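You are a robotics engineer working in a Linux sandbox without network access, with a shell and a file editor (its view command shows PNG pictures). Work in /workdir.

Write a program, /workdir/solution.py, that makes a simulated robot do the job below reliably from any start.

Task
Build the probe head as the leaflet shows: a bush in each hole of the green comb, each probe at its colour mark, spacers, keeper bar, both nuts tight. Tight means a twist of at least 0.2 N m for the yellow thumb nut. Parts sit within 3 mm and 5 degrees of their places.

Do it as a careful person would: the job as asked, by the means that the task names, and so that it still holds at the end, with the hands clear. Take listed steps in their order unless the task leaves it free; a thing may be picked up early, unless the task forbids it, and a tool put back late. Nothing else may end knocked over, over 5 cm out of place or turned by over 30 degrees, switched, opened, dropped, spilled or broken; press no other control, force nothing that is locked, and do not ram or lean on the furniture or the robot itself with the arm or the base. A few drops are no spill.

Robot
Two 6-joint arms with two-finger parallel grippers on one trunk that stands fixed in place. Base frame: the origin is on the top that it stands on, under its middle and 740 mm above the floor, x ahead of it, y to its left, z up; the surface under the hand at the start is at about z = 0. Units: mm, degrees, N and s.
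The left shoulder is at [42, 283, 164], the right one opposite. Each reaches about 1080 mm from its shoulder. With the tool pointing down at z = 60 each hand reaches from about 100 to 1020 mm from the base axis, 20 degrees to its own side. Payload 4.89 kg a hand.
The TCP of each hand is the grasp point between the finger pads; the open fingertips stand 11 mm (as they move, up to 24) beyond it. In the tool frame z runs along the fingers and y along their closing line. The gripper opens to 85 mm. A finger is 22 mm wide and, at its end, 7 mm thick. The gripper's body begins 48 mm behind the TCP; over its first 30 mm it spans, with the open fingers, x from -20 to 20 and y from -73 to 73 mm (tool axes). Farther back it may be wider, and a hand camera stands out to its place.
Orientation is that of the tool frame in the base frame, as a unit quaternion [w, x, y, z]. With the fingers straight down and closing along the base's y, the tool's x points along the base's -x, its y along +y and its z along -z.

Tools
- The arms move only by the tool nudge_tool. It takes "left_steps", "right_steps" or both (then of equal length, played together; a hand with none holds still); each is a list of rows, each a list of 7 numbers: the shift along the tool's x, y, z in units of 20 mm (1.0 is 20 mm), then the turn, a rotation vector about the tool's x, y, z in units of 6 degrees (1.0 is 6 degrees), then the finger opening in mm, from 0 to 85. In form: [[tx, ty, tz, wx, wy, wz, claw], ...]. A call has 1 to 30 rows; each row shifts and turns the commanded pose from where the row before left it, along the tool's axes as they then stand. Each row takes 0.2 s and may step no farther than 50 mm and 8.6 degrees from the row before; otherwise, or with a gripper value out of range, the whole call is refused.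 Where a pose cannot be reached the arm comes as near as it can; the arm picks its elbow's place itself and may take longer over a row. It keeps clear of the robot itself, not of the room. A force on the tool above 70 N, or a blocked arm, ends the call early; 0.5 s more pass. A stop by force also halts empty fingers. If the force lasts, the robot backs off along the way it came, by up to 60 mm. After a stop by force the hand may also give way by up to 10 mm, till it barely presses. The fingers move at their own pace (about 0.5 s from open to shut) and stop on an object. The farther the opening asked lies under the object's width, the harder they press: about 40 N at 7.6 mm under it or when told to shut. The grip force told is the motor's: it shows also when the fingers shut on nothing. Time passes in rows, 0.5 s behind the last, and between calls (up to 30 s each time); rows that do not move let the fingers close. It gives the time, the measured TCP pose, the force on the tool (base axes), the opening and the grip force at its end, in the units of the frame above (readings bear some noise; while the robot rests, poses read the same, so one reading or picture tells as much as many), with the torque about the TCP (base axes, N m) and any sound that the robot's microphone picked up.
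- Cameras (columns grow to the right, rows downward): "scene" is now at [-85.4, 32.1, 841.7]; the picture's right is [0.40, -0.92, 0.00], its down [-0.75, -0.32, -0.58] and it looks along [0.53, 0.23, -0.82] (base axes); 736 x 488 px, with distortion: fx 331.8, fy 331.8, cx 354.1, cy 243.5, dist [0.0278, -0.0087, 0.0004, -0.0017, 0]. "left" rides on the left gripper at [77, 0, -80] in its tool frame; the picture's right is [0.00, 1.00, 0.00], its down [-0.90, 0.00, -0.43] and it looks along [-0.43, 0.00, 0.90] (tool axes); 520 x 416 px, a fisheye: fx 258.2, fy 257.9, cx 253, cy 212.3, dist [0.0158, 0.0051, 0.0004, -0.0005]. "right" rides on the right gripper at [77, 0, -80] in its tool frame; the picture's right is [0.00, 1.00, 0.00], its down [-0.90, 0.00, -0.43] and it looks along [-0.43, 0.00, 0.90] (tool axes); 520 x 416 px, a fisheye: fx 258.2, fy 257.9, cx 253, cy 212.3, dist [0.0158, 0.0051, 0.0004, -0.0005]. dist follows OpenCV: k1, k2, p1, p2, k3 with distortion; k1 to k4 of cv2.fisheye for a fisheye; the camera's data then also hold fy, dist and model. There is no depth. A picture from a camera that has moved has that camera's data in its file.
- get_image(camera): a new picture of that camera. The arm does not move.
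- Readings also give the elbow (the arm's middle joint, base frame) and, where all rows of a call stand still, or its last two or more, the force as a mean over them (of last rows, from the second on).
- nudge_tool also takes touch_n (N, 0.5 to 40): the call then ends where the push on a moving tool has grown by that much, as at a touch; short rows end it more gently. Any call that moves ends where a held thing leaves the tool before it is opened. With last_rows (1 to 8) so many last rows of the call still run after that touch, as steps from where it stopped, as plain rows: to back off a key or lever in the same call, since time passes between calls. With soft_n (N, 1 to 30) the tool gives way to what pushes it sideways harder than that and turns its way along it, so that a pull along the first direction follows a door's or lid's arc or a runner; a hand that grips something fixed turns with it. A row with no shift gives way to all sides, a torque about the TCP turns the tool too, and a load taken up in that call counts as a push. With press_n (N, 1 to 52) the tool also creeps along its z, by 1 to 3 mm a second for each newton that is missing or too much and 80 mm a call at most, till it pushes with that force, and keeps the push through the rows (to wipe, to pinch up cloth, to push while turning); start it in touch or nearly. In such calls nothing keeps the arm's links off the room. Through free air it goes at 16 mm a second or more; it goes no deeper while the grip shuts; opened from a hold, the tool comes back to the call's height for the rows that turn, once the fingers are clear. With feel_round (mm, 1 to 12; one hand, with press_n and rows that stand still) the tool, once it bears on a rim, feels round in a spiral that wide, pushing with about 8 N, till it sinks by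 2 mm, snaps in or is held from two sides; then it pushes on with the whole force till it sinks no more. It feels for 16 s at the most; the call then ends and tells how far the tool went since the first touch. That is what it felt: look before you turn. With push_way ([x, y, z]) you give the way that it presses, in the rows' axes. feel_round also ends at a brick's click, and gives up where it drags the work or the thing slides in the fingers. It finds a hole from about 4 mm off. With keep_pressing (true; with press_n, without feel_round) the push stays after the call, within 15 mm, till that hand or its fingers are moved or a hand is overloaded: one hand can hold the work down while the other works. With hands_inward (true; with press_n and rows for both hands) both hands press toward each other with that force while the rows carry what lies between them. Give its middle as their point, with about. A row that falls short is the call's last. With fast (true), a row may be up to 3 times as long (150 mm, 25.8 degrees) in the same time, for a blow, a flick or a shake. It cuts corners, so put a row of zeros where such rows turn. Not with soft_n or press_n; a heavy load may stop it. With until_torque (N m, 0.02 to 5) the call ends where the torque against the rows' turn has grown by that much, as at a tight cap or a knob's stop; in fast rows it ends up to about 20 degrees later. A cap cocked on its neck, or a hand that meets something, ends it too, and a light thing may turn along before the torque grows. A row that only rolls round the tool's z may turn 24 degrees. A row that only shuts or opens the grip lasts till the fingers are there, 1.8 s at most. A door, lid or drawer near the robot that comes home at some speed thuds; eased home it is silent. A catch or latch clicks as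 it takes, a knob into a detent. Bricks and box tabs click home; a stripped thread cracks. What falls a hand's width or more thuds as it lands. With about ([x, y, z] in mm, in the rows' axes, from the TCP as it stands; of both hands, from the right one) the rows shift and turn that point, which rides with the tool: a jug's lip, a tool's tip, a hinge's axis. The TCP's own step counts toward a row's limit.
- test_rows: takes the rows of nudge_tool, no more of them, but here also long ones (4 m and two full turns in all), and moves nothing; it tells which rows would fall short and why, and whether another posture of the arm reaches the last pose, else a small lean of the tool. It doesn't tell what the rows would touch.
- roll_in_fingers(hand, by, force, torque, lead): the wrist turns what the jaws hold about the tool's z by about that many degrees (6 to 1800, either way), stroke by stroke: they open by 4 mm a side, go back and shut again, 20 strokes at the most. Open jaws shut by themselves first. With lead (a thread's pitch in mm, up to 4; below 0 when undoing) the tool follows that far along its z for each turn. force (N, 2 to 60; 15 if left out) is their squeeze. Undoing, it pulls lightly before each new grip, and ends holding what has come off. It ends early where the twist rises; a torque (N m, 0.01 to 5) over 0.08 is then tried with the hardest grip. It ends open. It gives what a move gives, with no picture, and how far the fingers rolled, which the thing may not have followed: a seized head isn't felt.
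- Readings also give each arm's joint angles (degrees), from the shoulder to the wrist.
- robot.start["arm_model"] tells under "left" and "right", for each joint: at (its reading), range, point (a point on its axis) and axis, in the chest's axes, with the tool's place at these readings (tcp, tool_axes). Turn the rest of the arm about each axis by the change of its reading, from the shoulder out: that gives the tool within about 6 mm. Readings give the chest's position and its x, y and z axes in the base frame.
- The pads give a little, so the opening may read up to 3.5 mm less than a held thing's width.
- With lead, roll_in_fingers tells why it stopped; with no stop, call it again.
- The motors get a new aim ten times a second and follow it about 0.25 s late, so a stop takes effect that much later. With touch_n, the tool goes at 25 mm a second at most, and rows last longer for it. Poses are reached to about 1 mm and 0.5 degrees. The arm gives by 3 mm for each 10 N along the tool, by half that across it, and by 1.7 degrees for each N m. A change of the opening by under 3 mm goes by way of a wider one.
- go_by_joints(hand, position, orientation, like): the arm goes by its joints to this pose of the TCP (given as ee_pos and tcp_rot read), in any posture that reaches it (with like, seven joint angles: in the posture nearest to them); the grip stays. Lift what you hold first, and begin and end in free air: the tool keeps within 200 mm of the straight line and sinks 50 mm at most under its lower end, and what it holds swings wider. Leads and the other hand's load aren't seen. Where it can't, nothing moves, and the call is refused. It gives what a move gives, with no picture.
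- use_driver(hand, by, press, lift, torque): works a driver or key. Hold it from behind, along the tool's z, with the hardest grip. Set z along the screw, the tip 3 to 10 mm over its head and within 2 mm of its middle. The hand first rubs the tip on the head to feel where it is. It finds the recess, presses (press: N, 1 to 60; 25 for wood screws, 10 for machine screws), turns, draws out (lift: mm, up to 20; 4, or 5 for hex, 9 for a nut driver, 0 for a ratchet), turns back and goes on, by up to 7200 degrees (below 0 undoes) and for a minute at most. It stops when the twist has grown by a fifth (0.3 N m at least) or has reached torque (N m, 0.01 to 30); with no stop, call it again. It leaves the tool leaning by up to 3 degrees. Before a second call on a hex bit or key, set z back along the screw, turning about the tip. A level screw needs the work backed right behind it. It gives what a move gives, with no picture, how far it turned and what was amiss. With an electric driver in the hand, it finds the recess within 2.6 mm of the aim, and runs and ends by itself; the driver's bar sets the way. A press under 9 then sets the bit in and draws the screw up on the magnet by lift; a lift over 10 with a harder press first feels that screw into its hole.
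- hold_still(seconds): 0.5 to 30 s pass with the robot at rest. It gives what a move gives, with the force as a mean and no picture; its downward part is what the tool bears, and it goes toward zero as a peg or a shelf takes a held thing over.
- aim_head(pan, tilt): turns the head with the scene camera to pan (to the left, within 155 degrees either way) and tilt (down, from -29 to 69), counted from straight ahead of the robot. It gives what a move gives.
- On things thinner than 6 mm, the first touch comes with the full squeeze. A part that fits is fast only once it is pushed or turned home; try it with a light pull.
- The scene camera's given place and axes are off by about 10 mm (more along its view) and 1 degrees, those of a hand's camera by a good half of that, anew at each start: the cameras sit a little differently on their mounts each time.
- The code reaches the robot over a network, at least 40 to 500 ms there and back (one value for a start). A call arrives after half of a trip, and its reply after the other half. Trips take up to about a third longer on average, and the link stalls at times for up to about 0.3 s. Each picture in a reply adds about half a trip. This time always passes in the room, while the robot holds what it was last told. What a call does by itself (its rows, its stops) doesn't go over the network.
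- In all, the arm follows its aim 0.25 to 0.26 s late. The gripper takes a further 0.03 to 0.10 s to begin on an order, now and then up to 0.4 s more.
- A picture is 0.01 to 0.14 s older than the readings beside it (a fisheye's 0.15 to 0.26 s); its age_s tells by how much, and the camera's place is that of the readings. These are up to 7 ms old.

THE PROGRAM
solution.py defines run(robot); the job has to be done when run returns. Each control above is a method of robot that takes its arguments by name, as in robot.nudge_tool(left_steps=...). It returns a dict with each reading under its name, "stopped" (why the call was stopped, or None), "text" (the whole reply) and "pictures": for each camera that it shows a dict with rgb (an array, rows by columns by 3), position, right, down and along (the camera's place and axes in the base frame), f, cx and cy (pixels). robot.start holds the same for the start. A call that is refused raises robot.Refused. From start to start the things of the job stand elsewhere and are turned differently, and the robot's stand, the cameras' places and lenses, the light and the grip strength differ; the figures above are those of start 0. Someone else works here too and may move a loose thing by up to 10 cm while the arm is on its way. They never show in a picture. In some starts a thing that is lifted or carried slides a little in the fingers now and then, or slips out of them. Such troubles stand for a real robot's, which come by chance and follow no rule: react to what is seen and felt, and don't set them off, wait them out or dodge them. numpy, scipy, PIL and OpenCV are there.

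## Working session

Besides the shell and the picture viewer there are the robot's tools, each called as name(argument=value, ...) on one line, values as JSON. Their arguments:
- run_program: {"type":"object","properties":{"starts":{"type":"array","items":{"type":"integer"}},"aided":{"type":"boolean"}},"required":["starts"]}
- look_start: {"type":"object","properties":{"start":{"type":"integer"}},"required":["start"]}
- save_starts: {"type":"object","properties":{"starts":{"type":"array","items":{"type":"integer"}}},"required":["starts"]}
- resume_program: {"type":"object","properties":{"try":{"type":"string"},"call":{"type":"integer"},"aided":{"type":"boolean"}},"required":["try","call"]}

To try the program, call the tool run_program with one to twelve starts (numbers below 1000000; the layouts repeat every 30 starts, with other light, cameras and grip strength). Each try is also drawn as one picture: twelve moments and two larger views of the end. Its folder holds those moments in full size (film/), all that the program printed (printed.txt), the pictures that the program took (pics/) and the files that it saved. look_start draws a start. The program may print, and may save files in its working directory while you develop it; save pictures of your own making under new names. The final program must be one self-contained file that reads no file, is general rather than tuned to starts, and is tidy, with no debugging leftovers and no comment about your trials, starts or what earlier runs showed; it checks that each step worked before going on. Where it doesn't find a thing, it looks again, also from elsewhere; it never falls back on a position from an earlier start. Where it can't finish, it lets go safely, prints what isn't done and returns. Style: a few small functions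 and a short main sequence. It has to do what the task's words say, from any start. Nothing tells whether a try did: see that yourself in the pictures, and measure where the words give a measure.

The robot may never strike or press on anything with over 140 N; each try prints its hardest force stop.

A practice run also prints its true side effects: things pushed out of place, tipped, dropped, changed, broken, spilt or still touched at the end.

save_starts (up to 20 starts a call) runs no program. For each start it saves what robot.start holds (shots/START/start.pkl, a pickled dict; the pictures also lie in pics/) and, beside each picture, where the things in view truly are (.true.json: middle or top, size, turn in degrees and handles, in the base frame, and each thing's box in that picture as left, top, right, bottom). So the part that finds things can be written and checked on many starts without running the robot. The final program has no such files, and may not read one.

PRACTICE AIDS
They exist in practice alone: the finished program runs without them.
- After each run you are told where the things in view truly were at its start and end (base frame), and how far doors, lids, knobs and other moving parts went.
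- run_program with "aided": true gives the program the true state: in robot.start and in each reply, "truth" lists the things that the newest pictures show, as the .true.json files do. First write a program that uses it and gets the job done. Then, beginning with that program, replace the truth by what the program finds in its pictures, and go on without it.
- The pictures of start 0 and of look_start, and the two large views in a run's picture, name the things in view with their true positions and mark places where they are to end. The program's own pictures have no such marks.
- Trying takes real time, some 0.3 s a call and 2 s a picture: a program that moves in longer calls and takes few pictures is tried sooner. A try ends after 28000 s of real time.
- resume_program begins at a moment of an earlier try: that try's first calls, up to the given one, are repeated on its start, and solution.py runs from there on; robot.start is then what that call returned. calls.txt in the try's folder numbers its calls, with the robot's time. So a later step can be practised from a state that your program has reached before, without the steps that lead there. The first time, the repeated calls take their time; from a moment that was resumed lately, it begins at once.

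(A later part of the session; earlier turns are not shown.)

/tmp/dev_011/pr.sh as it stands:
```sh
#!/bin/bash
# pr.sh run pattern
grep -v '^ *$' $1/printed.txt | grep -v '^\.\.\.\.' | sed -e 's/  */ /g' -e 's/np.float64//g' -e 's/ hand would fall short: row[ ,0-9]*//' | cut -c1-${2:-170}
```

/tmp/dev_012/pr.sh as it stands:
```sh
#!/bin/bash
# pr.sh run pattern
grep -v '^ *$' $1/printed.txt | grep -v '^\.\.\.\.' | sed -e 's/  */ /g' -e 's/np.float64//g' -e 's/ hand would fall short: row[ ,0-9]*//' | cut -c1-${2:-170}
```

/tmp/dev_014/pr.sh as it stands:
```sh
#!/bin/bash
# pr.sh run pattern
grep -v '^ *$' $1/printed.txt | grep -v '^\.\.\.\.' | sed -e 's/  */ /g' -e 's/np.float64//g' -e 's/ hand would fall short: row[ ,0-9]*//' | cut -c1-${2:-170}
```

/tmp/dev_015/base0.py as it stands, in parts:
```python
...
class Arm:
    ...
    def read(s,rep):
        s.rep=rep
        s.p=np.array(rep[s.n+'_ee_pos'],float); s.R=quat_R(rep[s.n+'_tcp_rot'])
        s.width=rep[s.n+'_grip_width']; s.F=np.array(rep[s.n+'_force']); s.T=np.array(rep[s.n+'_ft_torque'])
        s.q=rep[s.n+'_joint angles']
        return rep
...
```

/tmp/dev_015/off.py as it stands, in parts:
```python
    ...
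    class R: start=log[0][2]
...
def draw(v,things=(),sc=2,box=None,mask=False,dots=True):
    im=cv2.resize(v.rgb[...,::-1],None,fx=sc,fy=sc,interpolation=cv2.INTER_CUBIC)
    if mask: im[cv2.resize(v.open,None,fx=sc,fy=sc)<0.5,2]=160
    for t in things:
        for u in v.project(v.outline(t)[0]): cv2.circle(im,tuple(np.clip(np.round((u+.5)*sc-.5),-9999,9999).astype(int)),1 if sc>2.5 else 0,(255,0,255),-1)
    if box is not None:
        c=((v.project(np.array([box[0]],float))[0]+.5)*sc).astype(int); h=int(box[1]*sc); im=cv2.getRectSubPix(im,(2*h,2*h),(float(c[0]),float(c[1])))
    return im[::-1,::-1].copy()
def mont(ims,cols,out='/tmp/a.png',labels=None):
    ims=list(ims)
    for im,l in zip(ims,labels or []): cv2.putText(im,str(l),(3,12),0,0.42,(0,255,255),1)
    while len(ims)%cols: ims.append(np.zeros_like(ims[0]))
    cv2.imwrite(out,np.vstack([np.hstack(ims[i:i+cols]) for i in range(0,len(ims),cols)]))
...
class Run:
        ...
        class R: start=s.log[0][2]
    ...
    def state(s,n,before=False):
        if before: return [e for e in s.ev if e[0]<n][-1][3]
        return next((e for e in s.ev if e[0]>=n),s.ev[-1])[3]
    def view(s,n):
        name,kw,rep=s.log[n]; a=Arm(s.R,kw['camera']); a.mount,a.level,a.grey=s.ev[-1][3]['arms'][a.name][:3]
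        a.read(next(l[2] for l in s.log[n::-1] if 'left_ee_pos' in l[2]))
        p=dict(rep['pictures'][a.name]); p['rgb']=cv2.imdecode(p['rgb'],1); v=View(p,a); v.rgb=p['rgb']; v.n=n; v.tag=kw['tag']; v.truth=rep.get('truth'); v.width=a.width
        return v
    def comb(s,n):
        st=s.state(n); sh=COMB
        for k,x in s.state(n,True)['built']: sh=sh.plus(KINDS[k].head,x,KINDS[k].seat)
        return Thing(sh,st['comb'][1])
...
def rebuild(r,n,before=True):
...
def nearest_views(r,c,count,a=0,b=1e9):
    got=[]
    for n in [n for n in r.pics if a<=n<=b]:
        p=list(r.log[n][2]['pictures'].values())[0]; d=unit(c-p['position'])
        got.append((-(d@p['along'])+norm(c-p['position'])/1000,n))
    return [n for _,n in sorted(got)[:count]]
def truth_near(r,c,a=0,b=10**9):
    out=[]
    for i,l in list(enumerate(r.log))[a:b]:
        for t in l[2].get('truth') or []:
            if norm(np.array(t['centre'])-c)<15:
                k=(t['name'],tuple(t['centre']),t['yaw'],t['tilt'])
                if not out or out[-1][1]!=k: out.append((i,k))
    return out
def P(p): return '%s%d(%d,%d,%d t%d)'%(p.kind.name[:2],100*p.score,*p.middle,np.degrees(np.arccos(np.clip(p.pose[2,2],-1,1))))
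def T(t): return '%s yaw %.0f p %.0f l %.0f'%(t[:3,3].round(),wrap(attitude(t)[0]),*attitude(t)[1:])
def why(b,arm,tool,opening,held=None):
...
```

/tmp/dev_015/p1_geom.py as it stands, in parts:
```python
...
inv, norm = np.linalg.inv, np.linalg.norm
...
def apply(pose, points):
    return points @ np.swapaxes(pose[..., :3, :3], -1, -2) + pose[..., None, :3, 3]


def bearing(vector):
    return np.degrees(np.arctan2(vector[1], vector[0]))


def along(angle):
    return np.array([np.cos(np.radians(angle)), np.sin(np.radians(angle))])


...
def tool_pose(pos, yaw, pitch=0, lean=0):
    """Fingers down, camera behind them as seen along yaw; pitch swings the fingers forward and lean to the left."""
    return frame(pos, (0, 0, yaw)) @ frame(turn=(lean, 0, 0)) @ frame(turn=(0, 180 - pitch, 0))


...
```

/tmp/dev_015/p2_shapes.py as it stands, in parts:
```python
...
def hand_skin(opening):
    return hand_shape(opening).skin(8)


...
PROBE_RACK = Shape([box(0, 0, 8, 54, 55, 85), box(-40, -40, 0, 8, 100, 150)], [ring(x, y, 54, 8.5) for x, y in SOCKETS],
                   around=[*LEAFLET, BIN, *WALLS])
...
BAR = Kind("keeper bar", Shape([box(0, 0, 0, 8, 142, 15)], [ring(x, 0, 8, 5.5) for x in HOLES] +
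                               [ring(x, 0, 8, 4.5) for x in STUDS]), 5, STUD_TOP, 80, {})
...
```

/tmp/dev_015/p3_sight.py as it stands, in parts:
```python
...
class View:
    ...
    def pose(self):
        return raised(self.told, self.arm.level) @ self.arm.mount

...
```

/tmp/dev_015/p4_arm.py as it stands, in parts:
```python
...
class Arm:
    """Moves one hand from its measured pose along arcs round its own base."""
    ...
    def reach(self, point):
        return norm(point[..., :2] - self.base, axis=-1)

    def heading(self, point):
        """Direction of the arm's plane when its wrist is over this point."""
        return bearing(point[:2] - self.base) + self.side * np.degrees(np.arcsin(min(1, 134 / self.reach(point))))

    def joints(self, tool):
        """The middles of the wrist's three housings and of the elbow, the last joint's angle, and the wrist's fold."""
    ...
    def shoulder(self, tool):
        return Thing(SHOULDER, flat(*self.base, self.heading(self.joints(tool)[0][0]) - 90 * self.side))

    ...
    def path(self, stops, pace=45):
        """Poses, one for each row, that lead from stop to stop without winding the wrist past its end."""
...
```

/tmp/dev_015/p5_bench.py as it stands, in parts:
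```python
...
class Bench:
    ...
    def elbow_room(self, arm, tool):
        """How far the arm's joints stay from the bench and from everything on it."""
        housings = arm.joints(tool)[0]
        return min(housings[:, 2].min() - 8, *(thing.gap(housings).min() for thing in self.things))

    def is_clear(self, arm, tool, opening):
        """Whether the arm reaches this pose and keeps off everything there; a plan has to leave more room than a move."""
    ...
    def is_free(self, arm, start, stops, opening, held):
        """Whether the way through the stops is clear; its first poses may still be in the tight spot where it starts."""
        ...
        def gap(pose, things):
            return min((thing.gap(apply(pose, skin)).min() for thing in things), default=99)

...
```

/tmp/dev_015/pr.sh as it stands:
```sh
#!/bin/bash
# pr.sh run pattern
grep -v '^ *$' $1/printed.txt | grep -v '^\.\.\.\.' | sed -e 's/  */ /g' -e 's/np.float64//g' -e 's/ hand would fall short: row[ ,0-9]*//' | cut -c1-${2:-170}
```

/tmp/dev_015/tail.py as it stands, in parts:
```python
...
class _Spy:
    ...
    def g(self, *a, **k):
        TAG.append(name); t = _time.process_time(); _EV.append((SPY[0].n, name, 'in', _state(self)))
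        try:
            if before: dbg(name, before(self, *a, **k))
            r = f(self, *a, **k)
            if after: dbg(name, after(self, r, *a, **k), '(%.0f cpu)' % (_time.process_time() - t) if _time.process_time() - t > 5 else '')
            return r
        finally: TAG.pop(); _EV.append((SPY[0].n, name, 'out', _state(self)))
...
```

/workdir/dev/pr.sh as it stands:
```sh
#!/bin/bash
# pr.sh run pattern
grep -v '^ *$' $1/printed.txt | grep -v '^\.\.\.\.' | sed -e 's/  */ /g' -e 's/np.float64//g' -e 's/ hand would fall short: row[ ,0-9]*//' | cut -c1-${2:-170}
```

```bash
cd /workdir; cat > /tmp/t30.py <<'E'
exec(open('/workdir/dev/off.py').read())
r=Run('015_start39')
job=rebuild(r,712); b=job.bench; arm=job.right
print(T(arm.pose), arm.opening, arm.width, [P(p) for p in b.parts], b.comb.pose[:3,3], bearing(b.comb.pose[:,0]), {k is PROBE_RACK:v.pose[:3,3] for k,v in b.racks.items()})
print(why(b,arm,arm.pose,arm.opening), b.elbow_room(arm,arm.pose), arm.joints(arm.pose))
places=((360, 3), (350, 12), (400, 20))
for radius,angle in places[:1]:
    point=arm.base+radius*along(angle); stop=tool_pose((*point,310),arm.heading(point))
    print('stop',why(b,arm,stop,arm.opening))
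    for lift in (185,60,35):
      for radii in ((0, 999), (0, 780), (0, 480), (440, 999), (440, 440), (0, 360)):
        leg=arm.leg(arm.pose,stop,lift,radii)
        print(lift,radii,b.is_free(arm,arm.pose,leg[:-1],arm.opening,None),[(i,why(b,arm,t,arm.opening)) for i,t in enumerate(arm.path(leg[:-1])) if not b.is_clear(arm,t,arm.opening)][:4])
for i in range(690,716):
    n,kw,rep=r.log[i]
    if 'right_ee_pos' in rep: arm.read(rep) if not arm.held else 0; print(i,n,kw['tag'],T(arm.pose),rep['right_joint angles'])
    else: print(i,n,kw['tag'],rep['text'][:200])
E
OMP_NUM_THREADS=1 python /tmp/t30.py
```

```text
[161. -28. 181.] yaw 45 p 39 l -0 85 84.7 ['nu90(169,-19,10 t0)'] [238.22 203.02  -0.  ] 44.426133540457286 {True: array([398.24, -65.36,   0.  ]), False: array([398.24, 515.14,  -0.  ])}
[('housing', 'prack', 3)] 45.586431014442724 (array([[  53.79, -134.62,  369.75],
       [   3.61, -234.16,  285.06],
       [ 131.36, -262.89,  309.25],
       [   6.75, -525.65,  572.2 ]]), np.float64(-14.290710265064405), np.float64(-11.313560238448638))
stop []
185 (0, 999) False [(0, [('housing', 'prack', 3)]), (1, [('housing', 'prack', 3)]), (2, [('housing', 'prack', 3)]), (3, [('housing', 'prack', 3)])]
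185 (0, 780) False [(0, [('housing', 'prack', 3)]), (1, [('housing', 'prack', 3)]), (2, [('housing', 'prack', 3)]), (3, [('housing', 'prack', 3)])]
185 (0, 480) False [(0, [('housing', 'prack', 3)]), (1, [('housing', 'prack', 3)]), (2, [('housing', 'prack', 3)]), (3, [('housing', 'prack', 3)])]
185 (440, 999) False [(0, [('housing', 'prack', 3)]), (2, [('housing', 'prack', 3)]), (3, [('housing', 'prack', 3)]), (4, [('housing', 'prack', 3)])]
185 (440, 440) False [(0, [('housing', 'prack', 3)]), (2, [('housing', 'prack', 3)]), (3, [('housing', 'prack', 3)]), (4, [('housing', 'prack', 3)])]
185 (0, 360) False [(0, [('housing', 'prack', 3)]), (1, [('housing', 'prack', 3)]), (2, [('housing', 'prack', 3)]), (3, [('housing', 'prack', 3)])]
60 (0, 999) False [(0, [('housing', 'prack', 3)]), (1, [('housing', 'prack', 3)]), (2, [('housing', 'prack', 3)]), (3, [('housing', 'prack', 3)])]
60 (0, 780) False [(0, [('housing', 'prack', 3)]), (1, [('housing', 'prack', 3)]), (2, [('housing', 'prack', 3)]), (3, [('housing', 'prack', 3)])]
60 (0, 480) False [(0, [('housing', 'prack', 3)]), (1, [('housing', 'prack', 3)]), (2, [('housing', 'prack', 3)]), (3, [('housing', 'prack', 3)])]
60 (440, 999) False [(0, [('housing', 'prack', 3)]), (2, [('housing', 'prack', 3)]), (3, [('housing', 'prack', 3)]), (4, [('housing', 'prack', 3)])]
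60 (440, 440) False [(0, [('housing', 'prack', 3)]), (2, [('housing', 'prack', 3)]), (3, [('housing', 'prack', 3)]), (4, [('housing', 'prack', 3)])]
60 (0, 360) False [(0, [('housing', 'prack', 3)]), (1, [('housing', 'prack', 3)]), (2, [('housing', 'prack', 3)]), (3, [('housing', 'prack', 3)])]
35 (0, 999) False [(0, [('housing', 'prack', 3)]), (1, [('housing', 'prack', 3)]), (2, [('housing', 'prack', 3)]), (3, [('housing', 'prack', 3)])]
35 (0, 780) False [(0, [('housing', 'prack', 3)]), (1, [('housing', 'prack', 3)]), (2, [('housing', 'prack', 3)]), (3, [('housing', 'prack', 3)])]
35 (0, 480) False [(0, [('housing', 'prack', 3)]), (1, [('housing', 'prack', 3)]), (2, [('housing', 'prack', 3)]), (3, [('housing', 'prack', 3)])]
35 (440, 999) False [(0, [('housing', 'prack', 3)]), (2, [('housing', 'prack', 3)]), (3, [('housing', 'prack', 3)]), (4, [('housing', 'prack', 3)])]
35 (440, 440) False [(0, [('housing', 'prack', 3)]), (2, [('housing', 'prack', 3)]), (3, [('housing', 'prack', 3)]), (4, [('housing', 'prack', 3)])]
35 (0, 360) False [(0, [('housing', 'prack', 3)]), (1, [('housing', 'prack', 3)]), (2, [('housing', 'prack', 3)]), (3, [('housing', 'prack', 3)])]
690 test_rows add/fetch every row is in reach
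691 test_rows add/fetch every row is in reach
692 test_rows add/fetch/pick every row is in reach
693 nudge_tool add/fetch/pick [ 279. -266.   71.] yaw -73 p 0 l 0 [5.3, -25.3, 0.0, 152.2, 127.0, 90.2, 78.4]
694 get_image add/fetch/pick taken
695 nudge_tool add/fetch/pick [ 280. -268.   64.] yaw -81 p -0 l -0 [4.1, -24.2, 0.0, 153.1, 128.9, 89.6, 84.8]
696 nudge_tool add/fetch/pick [ 280. -269.   33.] yaw -81 p -0 l -0 [4.1, -17.7, 0.0, 156.2, 138.5, 89.6, 84.7]
697 get_image add/fetch/pick taken
698 nudge_tool add/fetch/pick [ 280. -268.   32.] yaw -80 p 1 l 0 [5.7, -16.7, 0.0, 156.0, 139.5, 91.1, 85.8]
699 nudge_tool add/fetch/pick [ 280. -268.   33.] yaw -80 p 2 l 0 [6.2, -16.5, 0.0, 156.0, 139.7, 91.6, 86.3]
700 nudge_tool add/fetch/pick [ 280. -268.   47.] yaw -80 p 2 l -0 [6.3, -19.6, 0.0, 154.3, 134.6, 91.7, 86.4]
701 test_rows add/fetch/put_down every row is in reach
702 nudge_tool add/fetch/put_down [206.  -5. 186.] yaw 31 p 35 l 0 [62.6, -9.6, 0.0, 139.1, 160.2, 107.5, 26.9]
703 nudge_tool add/fetch/put_down [163. -29.  85.] yaw 45 p 39 l 0 [62.6, 7.0, 0.0, 155.3, 199.8, 100.9, 14.2]
704 get_image add/fetch/put_down/look_at_held taken
705 nudge_tool add/fetch/put_down [161. -28.  32.] yaw 45 p 39 l -0 [63.2, 24.1, 0.0, 156.1, 217.5, 101.2, 14.3]
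706 nudge_tool add/fetch/put_down [161. -28.  27.] yaw 45 p 39 l -0 [63.2, 25.7, 0.0, 156.1, 219.0, 101.2, 14.3]
707 nudge_tool add/fetch/put_down [161. -28.  27.] yaw 45 p 39 l -0 [63.2, 25.7, 0.0, 156.1, 219.1, 101.2, 14.3]
708 nudge_tool add/fetch/put_down [160. -28.  57.] yaw 45 p 39 l -0 [63.3, 15.8, 0.0, 155.9, 208.9, 101.3, 14.4]
709 nudge_tool add/inspect [161. -28.  92.] yaw 45 p 39 l -0 [63.2, 4.6, 0.0, 154.8, 196.7, 101.2, 14.3]
710 nudge_tool add/inspect [161. -28. 151.] yaw 45 p 39 l -0 [63.1, -10.4, 0.0, 151.0, 177.8, 101.2, 14.2]
711 nudge_tool add/inspect [161. -28. 181.] yaw 45 p 39 l -0 [63.2, -16.2, 0.0, 148.4, 169.5, 101.3, 14.3]
712 nudge_tool add/inspect [161. -28. 181.] yaw 45 p 39 l -0 [63.2, -16.2, 0.0, 148.4, 169.5, 101.3, 14.3]
713 nudge_tool add/inspect [161. -28. 182.] yaw 45 p 39 l -0 [63.2, -16.3, 0.0, 148.3, 169.2, 101.3, 14.3]
714 nudge_tool add/inspect [161. -28. 182.] yaw 45 p 39 l -0 [63.2, -16.3, 0.0, 148.3, 169.2, 101.3, 14.3]
715 nudge_tool add/inspect [161. -28. 182.] yaw 45 p 39 l -0 [63.2, -16.3, 0.0, 148.3, 169.2, 101.3, 14.3]
```

```bash
cd /workdir; dev/pr.sh runs/015_start36 200 | grep -v "look_at_held\|test \[" | sed -n '/keeper bar 0/,$p' | head -n 70; echo -----;  dev/pr.sh runs/015_start6 200 | grep -v "look_at_held\|test \[" | sed -n '/keeper bar 0/,/nut/p' | head -n 50; ls runs/015_start36 runs/015_start36/film; ls runs | head -80
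```

```text
#433 825s add =========== keeper bar 0
#435 832s examine 
Trying again: the left hand cannot get at the keeper bar.
#450 857s inspect None 
#460 876s survey (7 cpu)
#490 924s survey ke83(198,454) (11 cpu)
#492 942s examine 
Trying again: the right hand cannot get at the keeper bar.
#530 980s inspect None 
#541 993s survey ke83(198,454) (8 cpu)
#543 1004s examine 
#572 1004s pick ('left', 'keeper bar [198.4 454.3 18.6] t0 s0.83', '[198.3 567.4 45.6] yaw 90 p -15.0 l 0.0')
#576 1030s look_closely d [-0. 0.3 0.4] s0.88 
 #578 1034s ['pick'] nudge z 60.3 [-0.5 0.8 -0.6] left hand out of reach, approached as far as the arm can: row 5 (row 5: the arm would meet the robot's body; short by 5.0 mm and 0.0 degrees)
Trying again: the fingers met something beside the keeper bar.
#586 1050s inspect None 
#595 1066s survey ke87(198,454) (5 cpu)
#597 1079s examine 
Trying again: the right hand cannot get at the keeper bar.
#700 1169s inspect None 
#711 1183s survey ke87(198,454) (8 cpu)
#713 1193s examine 
Trying again: the left hand cannot get at the keeper bar.
#769 1241s inspect None 
#779 1258s survey (5 cpu)
 #804 1306s ['survey'] nudge z 198.1 [0.5 0. 1.1] the right upper arm leant on something, up to 25 N | stopped in row 18 (right hand): the arm was blocked; the commanded pose is now the measured one
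Trying again: the right hand was stopped on its way.
 #805 1307s ['inspect'] nudge z 198.1 [-0.5 -0.3 0.5] the right upper arm leant on something, up to 10 N
#805 1307s inspect None 
 #807 1315s ['survey'] nudge z 197.1 [-0.1 -0.2 0.7] the right upper arm leant on something, up to 7 N
#811 1319s survey (9 cpu)
Trying again: the right arm cannot get out of the way.
#812 1329s inspect None 
 #817 1340s ['survey'] nudge z 193.5 [-0.3 0.3 0. ] the right upper arm leant on something, up to 72 N | stopped in row 3 (right hand): the arm was blocked (upper arm on something outside); the comman
Trying again: the right hand was stopped on its way.
#818 1342s inspect None 
#827 1362s survey (10 cpu)
#852 1408s survey (32 cpu)
#887 1490s survey ke78(198,453) (10 cpu)
#890 1504s examine 
Trying again: the right hand cannot get at the keeper bar.
#993 1592s inspect None 
#1004 1606s survey ke78(198,453) (7 cpu)
#1006 1616s examine 
Trying again: the left hand cannot get at the keeper bar.
#1062 1664s inspect None 
#1072 1683s survey (9 cpu)
#1101 1735s survey (42 cpu)
Not done: no keeper bar is in sight. Still to be fitted: keeper bar, nut, nut.
#1103 1770s cpu 383
-----
#464 706s add =========== keeper bar 0
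#466 711s examine 
Trying again: the left hand cannot get at the keeper bar.
#481 731s inspect None 
#491 745s survey ke83(198,455) 
#493 753s examine 
Trying again: the right hand cannot get at the keeper bar.
#531 778s inspect None 
#542 788s survey ke83(198,455) (6 cpu)
#544 796s examine 
#574 796s pick ('left', 'keeper bar [198.2 455.8 19.6] t3 s0.83', '[197. 568.6 49.7] yaw 90 p -15.0 l 0.0')
#578 810s look_closely d [-0.2 -1.5 -0.5] s0.83 
#581 814s look_closely d [-0.2 -0. -0.2] s0.89 
#584 817s pick ('held [101.6 0. 58.1] r [ 0. -16.6 0. ] s0.00', 30.0) 
#584 817s put_down (1, array([130., -20., 0.]), (1.0))
 #590 835s ['put_down'] nudge z 25.8 [ 0.1 -0.2 0.7] stopped in row 9 (left hand): TOUCH
#592 838s examine 
#594 838s pick ('left', 'keeper bar [130. -20. 0.] t0 s0.90', '[130. -20. 25.6] yaw -150 p 0.0 l 0.0')
#598 846s look_closely d [0.7 0.2 0.5] s0.93 
#601 850s look_closely d [ 0. -0.1 0.2] s0.96 
#604 853s pick ('held [-1.4 0. 25.3] r [ 0. -0.3 0. ] s0.00', 29.7) 
#617 870s aim ('[223.6 129.9 131.4] yaw -9 p 0.0 l 0.0', '[223.2 129.9 -0. ] t0 s0.49') 
 #619 873s ['insert'] nudge z 112.0 [-1.6 0.1 -0.1] stopped in row 4 (left hand): TOUCH
 #620 880s ['insert'] nudge z 108.2 [ 0.6 -0.3 -2. ] the left tool went since the first touch: [-1.6, 0.7, -3.9] | stopped in row 5 (left hand): it sank and bears again, or is held from two sides; the
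#624 883s inspect keeper bar [221.9 130.1 80.6] t0 s0.61 
#624 883s add =========== nut -128
runs/015_start36:
calls.txt
events.pkl
film
film.png
log.pkl
pics
printed.txt
solution.py

runs/015_start36/film:
00_0s.png
01_47s.png
02_127s.png
03_180s.png
04_264s.png
05_385s.png
06_610s.png
07_845s.png
08_1050s.png
09_1235s.png
10_1524s.png
11_1770s.png
002_start0
003_start7
004_start37
004_start7
005_start0
005_start37
005_start6
005_start7
006_start37
006_start67
006_start7
007_start0
007_start1
007_start10
007_start12
007_start16
007_start19
007_start3
007_start5
007_start6
008_start7
009_start0
009_start6
010_start0
011_start0
011_start1
011_start10
011_start12
011_start15
011_start16
011_start19
011_start5
011_start6
011_start7
012_start1
012_start10
012_start11
012_start12
012_start15
012_start19
012_start2
012_start5
012_start6
012_start9
013_start1
013_start10
013_start13
013_start14
013_start15
013_start17
013_start18
013_start3
013_start4
013_start5
013_start6
013_start8
014_start1
014_start30
014_start32
014_start37
014_start39
014_start41
014_start42
014_start45
014_start46
014_start48
014_start49
014_start6
015_start31
015_start32
015_start36
015_start38
015_start39
015_start40
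015_start41
015_start45
015_start47
015_start6
015_start69
015_start75
```

View /workdir/runs/015_start36/film.png

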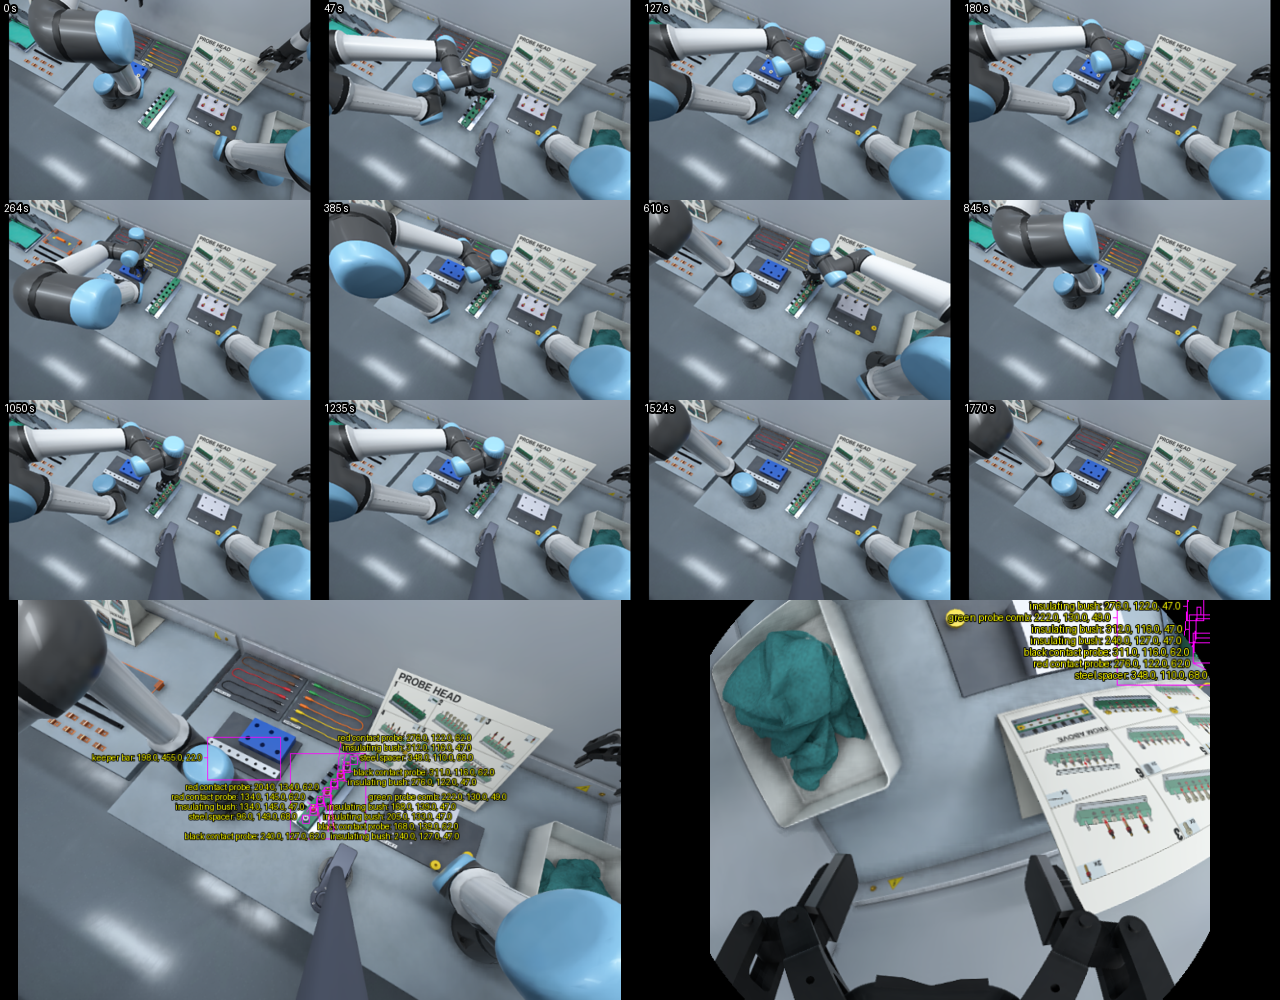

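```bash
cd /workdir; cat > /tmp/t31.py <<'E'
exec(open('/workdir/dev/off.py').read())
r=Run('015_start36')
arms={n:Arm(r.R,n) for n in('left','right')}
print(r.R.start['arm_model']['left'])
for i in list(range(572,582))+list(range(796,822)):
    n,kw,rep=r.log[i]
    a='left' if i<700 else 'right'; arm=arms[a]
    if 'right_ee_pos' in rep: arm.read(rep); print(i,n,kw['tag'],T(arm.pose),rep[a+'_joint angles'],rep[a+'_elbow'])
job=rebuild(r,800); b=job.bench
print(b.comb.pose[:3,3], bearing(b.comb.pose[:,0]), {k is PROBE_RACK:v.pose[:3,3] for k,v in b.racks.items()})
E
OMP_NUM_THREADS=1 python /tmp/t31.py
```

```text
{'at': [-26.11, -9.87, 0.0, 97.72, 87.86, 90.0, -26.11], 'range': [[-170.0, 170.0], [-95.0, 112.0], [0.0, 0.0], [2.0, 164.0], [-66.0, 273.0], [-170.0, 170.0], [-175.0, 175.0]], 'point': [[60.0, 420.0, 0.0], [120.7, 296.1, 0.0], [120.7, 296.1, 0.0], [-2.3, 381.7, 418.7], [349.4, 554.0, 433.4], [405.3, 440.0, 433.4], [495.2, 484.0, 333.5]], 'axis': [[0.0, 0.0, -1.0], [-0.44, 0.898, 0.0], [0.0, 0.0, 0.0], [-0.44, 0.898, 0.0], [0.44, -0.898, 0.0], [0.898, 0.44, 0.0002], [-0.0002, 0.0, 1.0]], 'slides': [False, False, False, False, False, False, False], 'tcp': [495.2, 484.0, 191.4], 'tool_axes': [[-1.0, 0.0, -0.0002], [0.0, 1.0, 0.0], [0.0002, 0.0, -1.0]]}
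574 nudge_tool add/fetch/pick [198. 570. 114.] yaw 90 p -15 l 0 [-88.7, -35.6, 0.0, 145.9, 95.1, 89.7, 1.3] [61.9, 170.9, 509.1]
575 nudge_tool add/fetch/pick [198. 571.  81.] yaw 90 p -15 l 0 [-88.9, -32.2, 0.0, 150.0, 102.8, 89.8, 1.2] [63.1, 192.4, 522.8]
577 nudge_tool add/fetch/pick [198. 569.  76.] yaw 90 p -15 l -1 [-89.8, -32.4, 0.0, 150.9, 103.1, 89.2, 0.0] [65.0, 196.3, 524.6]
578 nudge_tool add/fetch/pick [199. 568.  60.] yaw 90 p -15 l -1 [-89.5, -30.0, 0.0, 152.7, 107.3, 89.2, 0.3] [67.4, 208.4, 533.2]
579 nudge_tool add/inspect [200. 568.  95.] yaw 90 p -15 l -1 [-89.3, -34.6, 0.0, 148.4, 98.5, 89.1, 0.6] [64.8, 175.9, 513.4]
580 nudge_tool add/inspect [199. 568. 156.] yaw 90 p -15 l -1 [-89.4, -38.8, 0.0, 140.4, 86.2, 89.1, 0.4] [64.9, 154.1, 493.7]
798 nudge_tool add/survey [ 361. -181.  194.] yaw 18 p -7 l -0 [18.0, -10.5, 0.0, 120.7, 103.1, 90.0, 0.3] [-15.4, -436.5, 580.0]
801 nudge_tool add/survey [ 168. -161.  194.] yaw 39 p -7 l -0 [39.0, -28.9, 0.0, 132.2, 96.5, 90.0, 0.0] [-102.9, -545.5, 537.3]
804 nudge_tool add/survey [ -89. -166.  198.] yaw 149 p -7 l -0 [98.6, -26.0, 0.0, 130.7, 100.1, 95.8, -50.5] [81.3, -603.9, 545.3]
805 nudge_tool add/inspect [ -89. -166.  198.] yaw 149 p -7 l -0 [98.6, -26.0, 0.0, 130.7, 100.1, 95.7, -50.5] [81.3, -603.9, 545.3]
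807 nudge_tool add/survey [-124.  -66.  197.] yaw 167 p -7 l 0 [101.7, -9.4, 0.0, 120.5, 108.2, 96.2, -65.4] [67.3, -492.8, 583.4]
810 nudge_tool add/survey [ -72. -230.  177.] yaw 125 p -30 l -0 [102.5, -17.6, 0.0, 127.9, 82.0, 101.0, -19.3] [81.0, -547.0, 567.2]
812 nudge_tool add/inspect [ -72. -230.  185.] yaw 125 p -30 l -0 [102.5, -18.1, 0.0, 126.9, 80.5, 101.0, -19.3] [83.0, -552.1, 569.1]
814 nudge_tool add/survey [-122. -130.  196.] yaw 167 p -7 l 0 [103.7, -18.3, 0.0, 127.0, 105.6, 96.1, -62.7] [84.5, -552.6, 567.9]
817 nudge_tool add/survey [-120. -176.  194.] yaw 164 p -14 l -0 [109.8, -20.5, 0.0, 128.2, 99.6, 101.3, -53.7] [104.8, -566.6, 561.5]
818 nudge_tool add/inspect [-120. -177.  193.] yaw 164 p -14 l -0 [109.8, -20.6, 0.0, 128.3, 99.7, 101.3, -53.7] [104.8, -566.6, 561.5]
820 nudge_tool add/survey [-122.  -76.  196.] yaw 167 p -7 l -0 [101.9, -10.8, 0.0, 121.8, 108.0, 96.4, -64.9] [69.4, -497.8, 581.5]
[222.48 129.42  -0.  ] -8.876087997966717 {True: array([ 297.  , -165.04,    0.  ]), False: array([298.16, 414.21,  -0.  ])}
```

```bash
cd /workdir; dev/pr.sh runs/015_start69 200 | grep -v "test \[" | sed -n '/keeper bar 0/,$p' | head -n 40; cat > /tmp/t32.py <<'E'
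exec(open('/workdir/dev/off.py').read())
r=Run('015_start69')
ex=[n for n in r.pics if r.log[n][1]['tag'].endswith('examine')]
n=[n for n in ex if any(p[0]=='keeper bar' and p[1][2,2]<0.95 for p in r.state(n+3)['parts'])][0]
job=rebuild(r,n+3,False); b=job.bench
bar=[p for p in b.parts if p.kind is BAR][0]; print(n,bar.pose,b.comb.pose,[P(p) for p in b.parts]); print(inv(b.comb.pose)@bar.pose)
print(truth_near(r,bar.middle)[:3])
ns=nearest_views(r,bar.middle,4,n-40,n+60)
mont([draw(r.view(k),[bar],1.3) for k in ns],2,labels=ns)
E
rm -f /tmp/a.png; OMP_NUM_THREADS=1 python /tmp/t32.py
```

```text
#484 862s add =========== keeper bar 0
#486 870s examine 
#488 870s pick ('left', 'keeper bar [298.2 556. 18.8] t2 s0.88', '[298.4 556. 44.4] yaw 90 p 0.0 l 0.0')
#492 880s look_closely d [ 0.1 -0.1 -0. ] s0.95 
#495 884s look_closely d [-0.2 0. 0.1] s0.93 
#498 890s pick ('held [-0.8 -0. 25.7] r [ 0. -0. 0.] s0.00', 29.7) 
 #500 895s ['insert'] nudge z 183.0 [-0.6 -0.1 0.1] stopped in row 20 (left hand): the held thing left the tool; the commanded pose is now the measured one
Trying again: the keeper bar slipped out of the fingers.
#508 907s inspect None 
#520 923s survey ke43(252,334) 
#520 923s examine 
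Trying again: the left hand cannot get at the keeper bar.
#533 941s inspect None 
#545 957s survey keT32_84(252,333) 
#553 982s look_closely d [-0.1 -1.1 0.3] s0.85 
#553 982s examine ('keeper bar [253. 331.7 8.6] t33 s0.84', 'keeper bar [252.9 330.6 8.9] t33 s0.85') 
Trying again: the right hand cannot get at the keeper bar.
#560 1000s inspect None 
#566 1008s survey keT32_79(252,332) 
#572 1029s look_closely d [ 0.3 1.6 -0.2] s0.88 
#572 1029s examine ('keeper bar [252.9 330.3 8.9] t33 s0.80', 'keeper bar [253.2 331.9 8.7] t33 s0.88') 
Trying again: the left hand cannot get at the keeper bar.
#579 1042s inspect None 
#591 1059s survey keT32_70(252,333) 
#598 1083s look_closely d [ 0.1 -1.2 0.6] s0.85 
#598 1083s examine ('keeper bar [252.9 331.8 8.3] t33 s0.70', 'keeper bar [252.9 330.6 9. ] t33 s0.85') 
Trying again: the right hand cannot get at the keeper bar.
#605 1100s inspect None 
#611 1109s survey keT32_79(252,332) 
#617 1130s look_closely d [-0.1 1.7 -0.6] s0.87 
#617 1130s examine ('keeper bar [253. 330.3 9.2] t33 s0.80', 'keeper bar [253. 332. 8.6] t32 s0.87') 
Trying again: the left hand cannot get at the keeper bar.
#624 1143s inspect None 
#636 1160s survey keT32_67(252,333) 
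#643 1185s look_closely d [ 0.1 -1.1 0.9] s0.85 
#643 1185s examine ('keeper bar [252.9 331.8 8.2] t33 s0.68', 'keeper bar [253. 330.6 9.1] t33 s0.85') 
Trying again: the right hand cannot get at the keeper bar.
#650 1202s inspect None 
#656 1211s survey keT32_79(252,332) 
#662 1232s look_closely d [-0.1 1.8 -0.3] s0.88 
553 [[  0.93  -0.31  -0.2  252.92]
 [  0.37   0.78   0.5  330.57]
 [  0.    -0.54   0.84   8.86]
 [  0.     0.     0.     1.  ]] [[  0.73  -0.69   0.   238.17]
 [  0.69   0.73  -0.   203.01]
 [ -0.     0.     1.    -0.  ]
 [  0.     0.     0.     1.  ]] ['nu81(147,-204,10 t0)', 'nu46(279,-266,10 t0)', 'ke84(252,332,12 t32)']
[[ 0.93  0.31  0.2  98.36]
 [-0.37  0.78  0.5  82.56]
 [ 0.   -0.54  0.84  8.86]
 [ 0.    0.    0.    1.  ]]
[(500, ('keeper bar', (252.0, 333.0, 11.0), -158.0, 33))]
```

View /tmp/a.png

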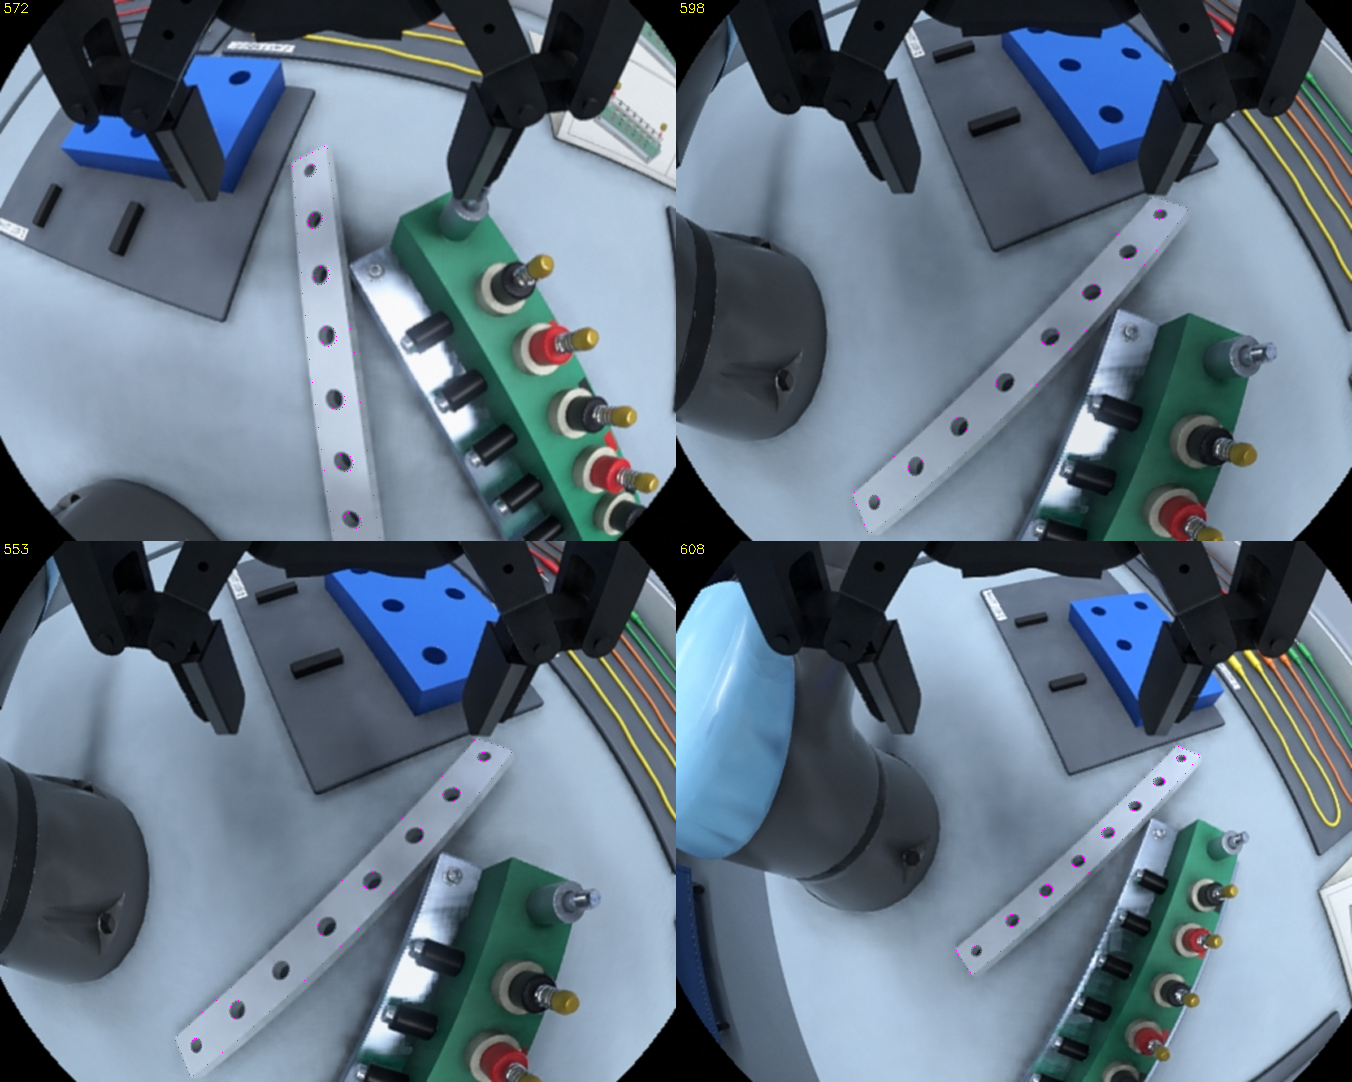

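```bash
cd /workdir; cat > /tmp/t33.py <<'E'
exec(open('/workdir/dev/off.py').read())
import os,re
ok=[];bad=[]
for run in sorted(glob.glob('/workdir/runs/01[345]_*')):
    run=os.path.basename(run); r=Run(run); arms={n:Arm(r.R,n) for n in('left','right')}
    for i,(name,kw,rep) in enumerate(r.log):
        if name=='nudge_tool':
            a=arms['left' if 'left_steps' in kw else 'right']; a.read(rep)
            if a.reach(a.pose[:3,3])<420:
                hand=apply(a.pose,hand_skin(round(a.width))); g=a.shoulder(a.pose).gap(hand)
                (bad if "robot's body" in rep['text'] else ok).append((round(g.min(),1),run,i,kw['tag'],T(a.pose),hand_skin(round(a.width))[g.argmin()].round().tolist(),re.findall(r'\(row.*\)',rep['text'])))
            if run[:3]=='015' and ('out of reach' in rep['text'] or 'blocked' in (rep['stopped'] or '')): print(run,i,kw['tag'],T(a.pose),rep[a.name+'_joint angles'],re.findall(r'\(row.*\)',rep['text']))
print('OK');[print(o) for o in sorted(ok)[:15]]; print('BAD');[print(o) for o in sorted(bad)]
E
OMP_NUM_THREADS=1 python /tmp/t33.py | cut -c1-260
```

```text
015_start31 504 add/fetch/pick [247. 494.  49.] yaw -90 p 10 l 1 [-70.8, -40.7, 0.0, 158.6, 109.0, 85.6, -161.0] ["(row 7: the arm would meet the robot's body; short by 3.0 mm and 0.0 degrees)"]
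015_start31 832 add/fetch/pick [ 225. -252.   42.] yaw 56 p -0 l 0 [11.0, -29.3, 0.0, 159.0, 129.7, 90.0, -45.2] ["(row 9: the arm would meet the robot's body; short by 4.0 mm and 0.0 degrees)"]
015_start31 1010 add/fetch/examine [ 216. -215.  182.] yaw -35 p -20 l 0 [61.2, 32.3, 0.0, 69.8, 84.0, 81.5, 24.8] ['(row 23: the arm would meet the other arm; short by 36.0 mm and 0.0 degrees)']
015_start36 578 add/fetch/pick [199. 568.  60.] yaw 90 p -15 l -1 [-89.5, -30.0, 0.0, 152.7, 107.3, 89.2, 0.3] ["(row 5: the arm would meet the robot's body; short by 5.0 mm and 0.0 degrees)"]
015_start36 804 add/survey [ -89. -166.  198.] yaw 149 p -7 l -0 [98.6, -26.0, 0.0, 130.7, 100.1, 95.8, -50.5] []
015_start36 817 add/survey [-120. -176.  194.] yaw 164 p -14 l -0 [109.8, -20.5, 0.0, 128.2, 99.6, 101.3, -53.7] []
015_start38 552 add/survey [ 398. -301.  200.] yaw 19 p -7 l -0 [53.2, 44.4, 0.0, 49.0, 91.4, 83.6, 72.0] ['(row 17: the arm would meet the other arm; short by 5.0 mm and 1.0 degrees)']
015_start40 682 add/fetch/examine [ 226. -210.  187.] yaw -66 p -0 l 0 [63.5, 23.0, 0.0, 85.7, 108.8, 90.2, -2.6] ['(row 23: the arm would meet the other arm; short by 34.0 mm and 0.0 degrees)']
015_start6 677 add/fetch/examine [ 202. -168.  188.] yaw -66 p -20 l 0 [64.0, 27.6, 0.0, 75.7, 83.6, 90.9, -2.3] ['(row 20: the arm would meet the other arm; short by 41.0 mm and 0.0 degrees)']
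OK
(np.float64(-9.1), '015_start31', 603, 'add/inspect', '[ 212. -342.  112.] yaw 5 p -20 l -0', [100.0, 22.0, -66.0], [])
(np.float64(-8.4), '015_start31', 601, 'add/fetch/examine', '[ 212. -342.   78.] yaw 5 p -20 l -0', [100.0, 22.0, -66.0], [])
(np.float64(-6.0), '015_start31', 854, 'add/fetch/examine', '[ 215. -343.   76.] yaw 5 p -20 l -0', [100.0, 22.0, -66.0], [])
(np.float64(-0.3), '015_start31', 572, 'add/fetch/pick', '[249. 497.  89.] yaw 89 p -30 l 0', [100.0, 22.0, -66.0], [])
(np.float64(0.4), '015_start40', 645, 'add/fetch/examine', '[ 271. -400.  100.] yaw -3 p 0 l -0', [100.0, 22.0, -110.0], [])
(np.float64(1.5), '015_start31', 574, 'add/fetch/pick', '[248. 496.  45.] yaw 89 p -30 l 2', [100.0, 22.0, -66.0], [])
(np.float64(2.8), '015_start31', 859, 'add/fetch/pick', '[ 217. -342.   79.] yaw 14 p -20 l -0', [100.0, 22.0, -66.0], [])
(np.float64(2.8), '015_start40', 657, 'add/inspect', '[ 273. -401.  134.] yaw -3 p 0 l -0', [100.0, 22.0, -95.0], [])
(np.float64(4.2), '015_start36', 577, 'add/fetch/pick', '[198. 569.  76.] yaw 90 p -15 l -1', [100.0, 22.0, -66.0], [])
(np.float64(4.4), '015_start36', 579, 'add/inspect', '[200. 568.  95.] yaw 90 p -15 l -1', [100.0, 22.0, -66.0], [])
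(np.float64(4.8), '014_start1', 744, 'add/fetch/pick', '[ 217. -344.   79.] yaw 18 p -20 l 0', [100.0, 22.0, -66.0], [])
(np.float64(5.0), '015_start31', 864, 'add/fetch/pick', '[ 219. -342.   40.] yaw 15 p -20 l 0', [100.0, 22.0, -66.0], [])
(np.float64(5.0), '015_start31', 866, 'add/fetch/pick', '[ 219. -342.   54.] yaw 15 p -20 l 0', [100.0, 22.0, -66.0], [])
(np.float64(5.1), '015_start31', 865, 'add/fetch/pick', '[ 219. -342.   40.] yaw 15 p -20 l 0', [100.0, 22.0, -66.0], [])
(np.float64(5.2), '015_start31', 578, 'add/fetch/pick', '[249. 494.  57.] yaw 89 p -30 l 3', [100.0, 22.0, -66.0], [])
BAD
(np.float64(4.2), '015_start36', 578, 'add/fetch/pick', '[199. 568.  60.] yaw 90 p -15 l -1', [100.0, 22.0, -66.0], ["(row 5: the arm would meet the robot's body; short by 5.0 mm and 0.0 degrees)"])
(np.float64(17.6), '014_start1', 484, 'add/fetch/pick', '[245. 494.  81.] yaw -90 p 10 l 1', [-58.0, -20.0, -90.0], ["(row 1: the arm would meet the robot's body; short by 6.0 mm and 1.0 degrees)"])
(np.float64(18.1), '015_start31', 504, 'add/fetch/pick', '[247. 494.  49.] yaw -90 p 10 l 1', [-58.0, -20.0, -90.0], ["(row 7: the arm would meet the robot's body; short by 3.0 mm and 0.0 degrees)"])
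(np.float64(27.5), '014_start1', 721, 'add/fetch/pick', '[ 225. -252.   44.] yaw 13 p -0 l -0', [100.0, 22.0, -66.0], ["(row 6: the arm would meet the robot's body; short by 5.0 mm and 0.0 degrees)"])
(np.float64(38.3), '015_start31', 832, 'add/fetch/pick', '[ 225. -252.   42.] yaw 56 p -0 l 0', [100.0, 22.0, -95.0], ["(row 9: the arm would meet the robot's body; short by 4.0 mm and 0.0 degrees)"])
(np.float64(40.4), '013_start10', 461, 'add/fetch/pick', '[298. 456.  52.] yaw 90 p -0 l -2', [100.0, 22.0, -110.0], ["(row 6: the arm would meet the robot's body; short by 3.0 mm and 0.0 degrees)"])
(np.float64(42.9), '013_start4', 463, 'add/fetch/pick', '[298. 454.  49.] yaw 90 p -0 l -2', [100.0, 22.0, -110.0], ["(row 6: the arm would meet the robot's body; short by 5.0 mm and 0.0 degrees)"])
```

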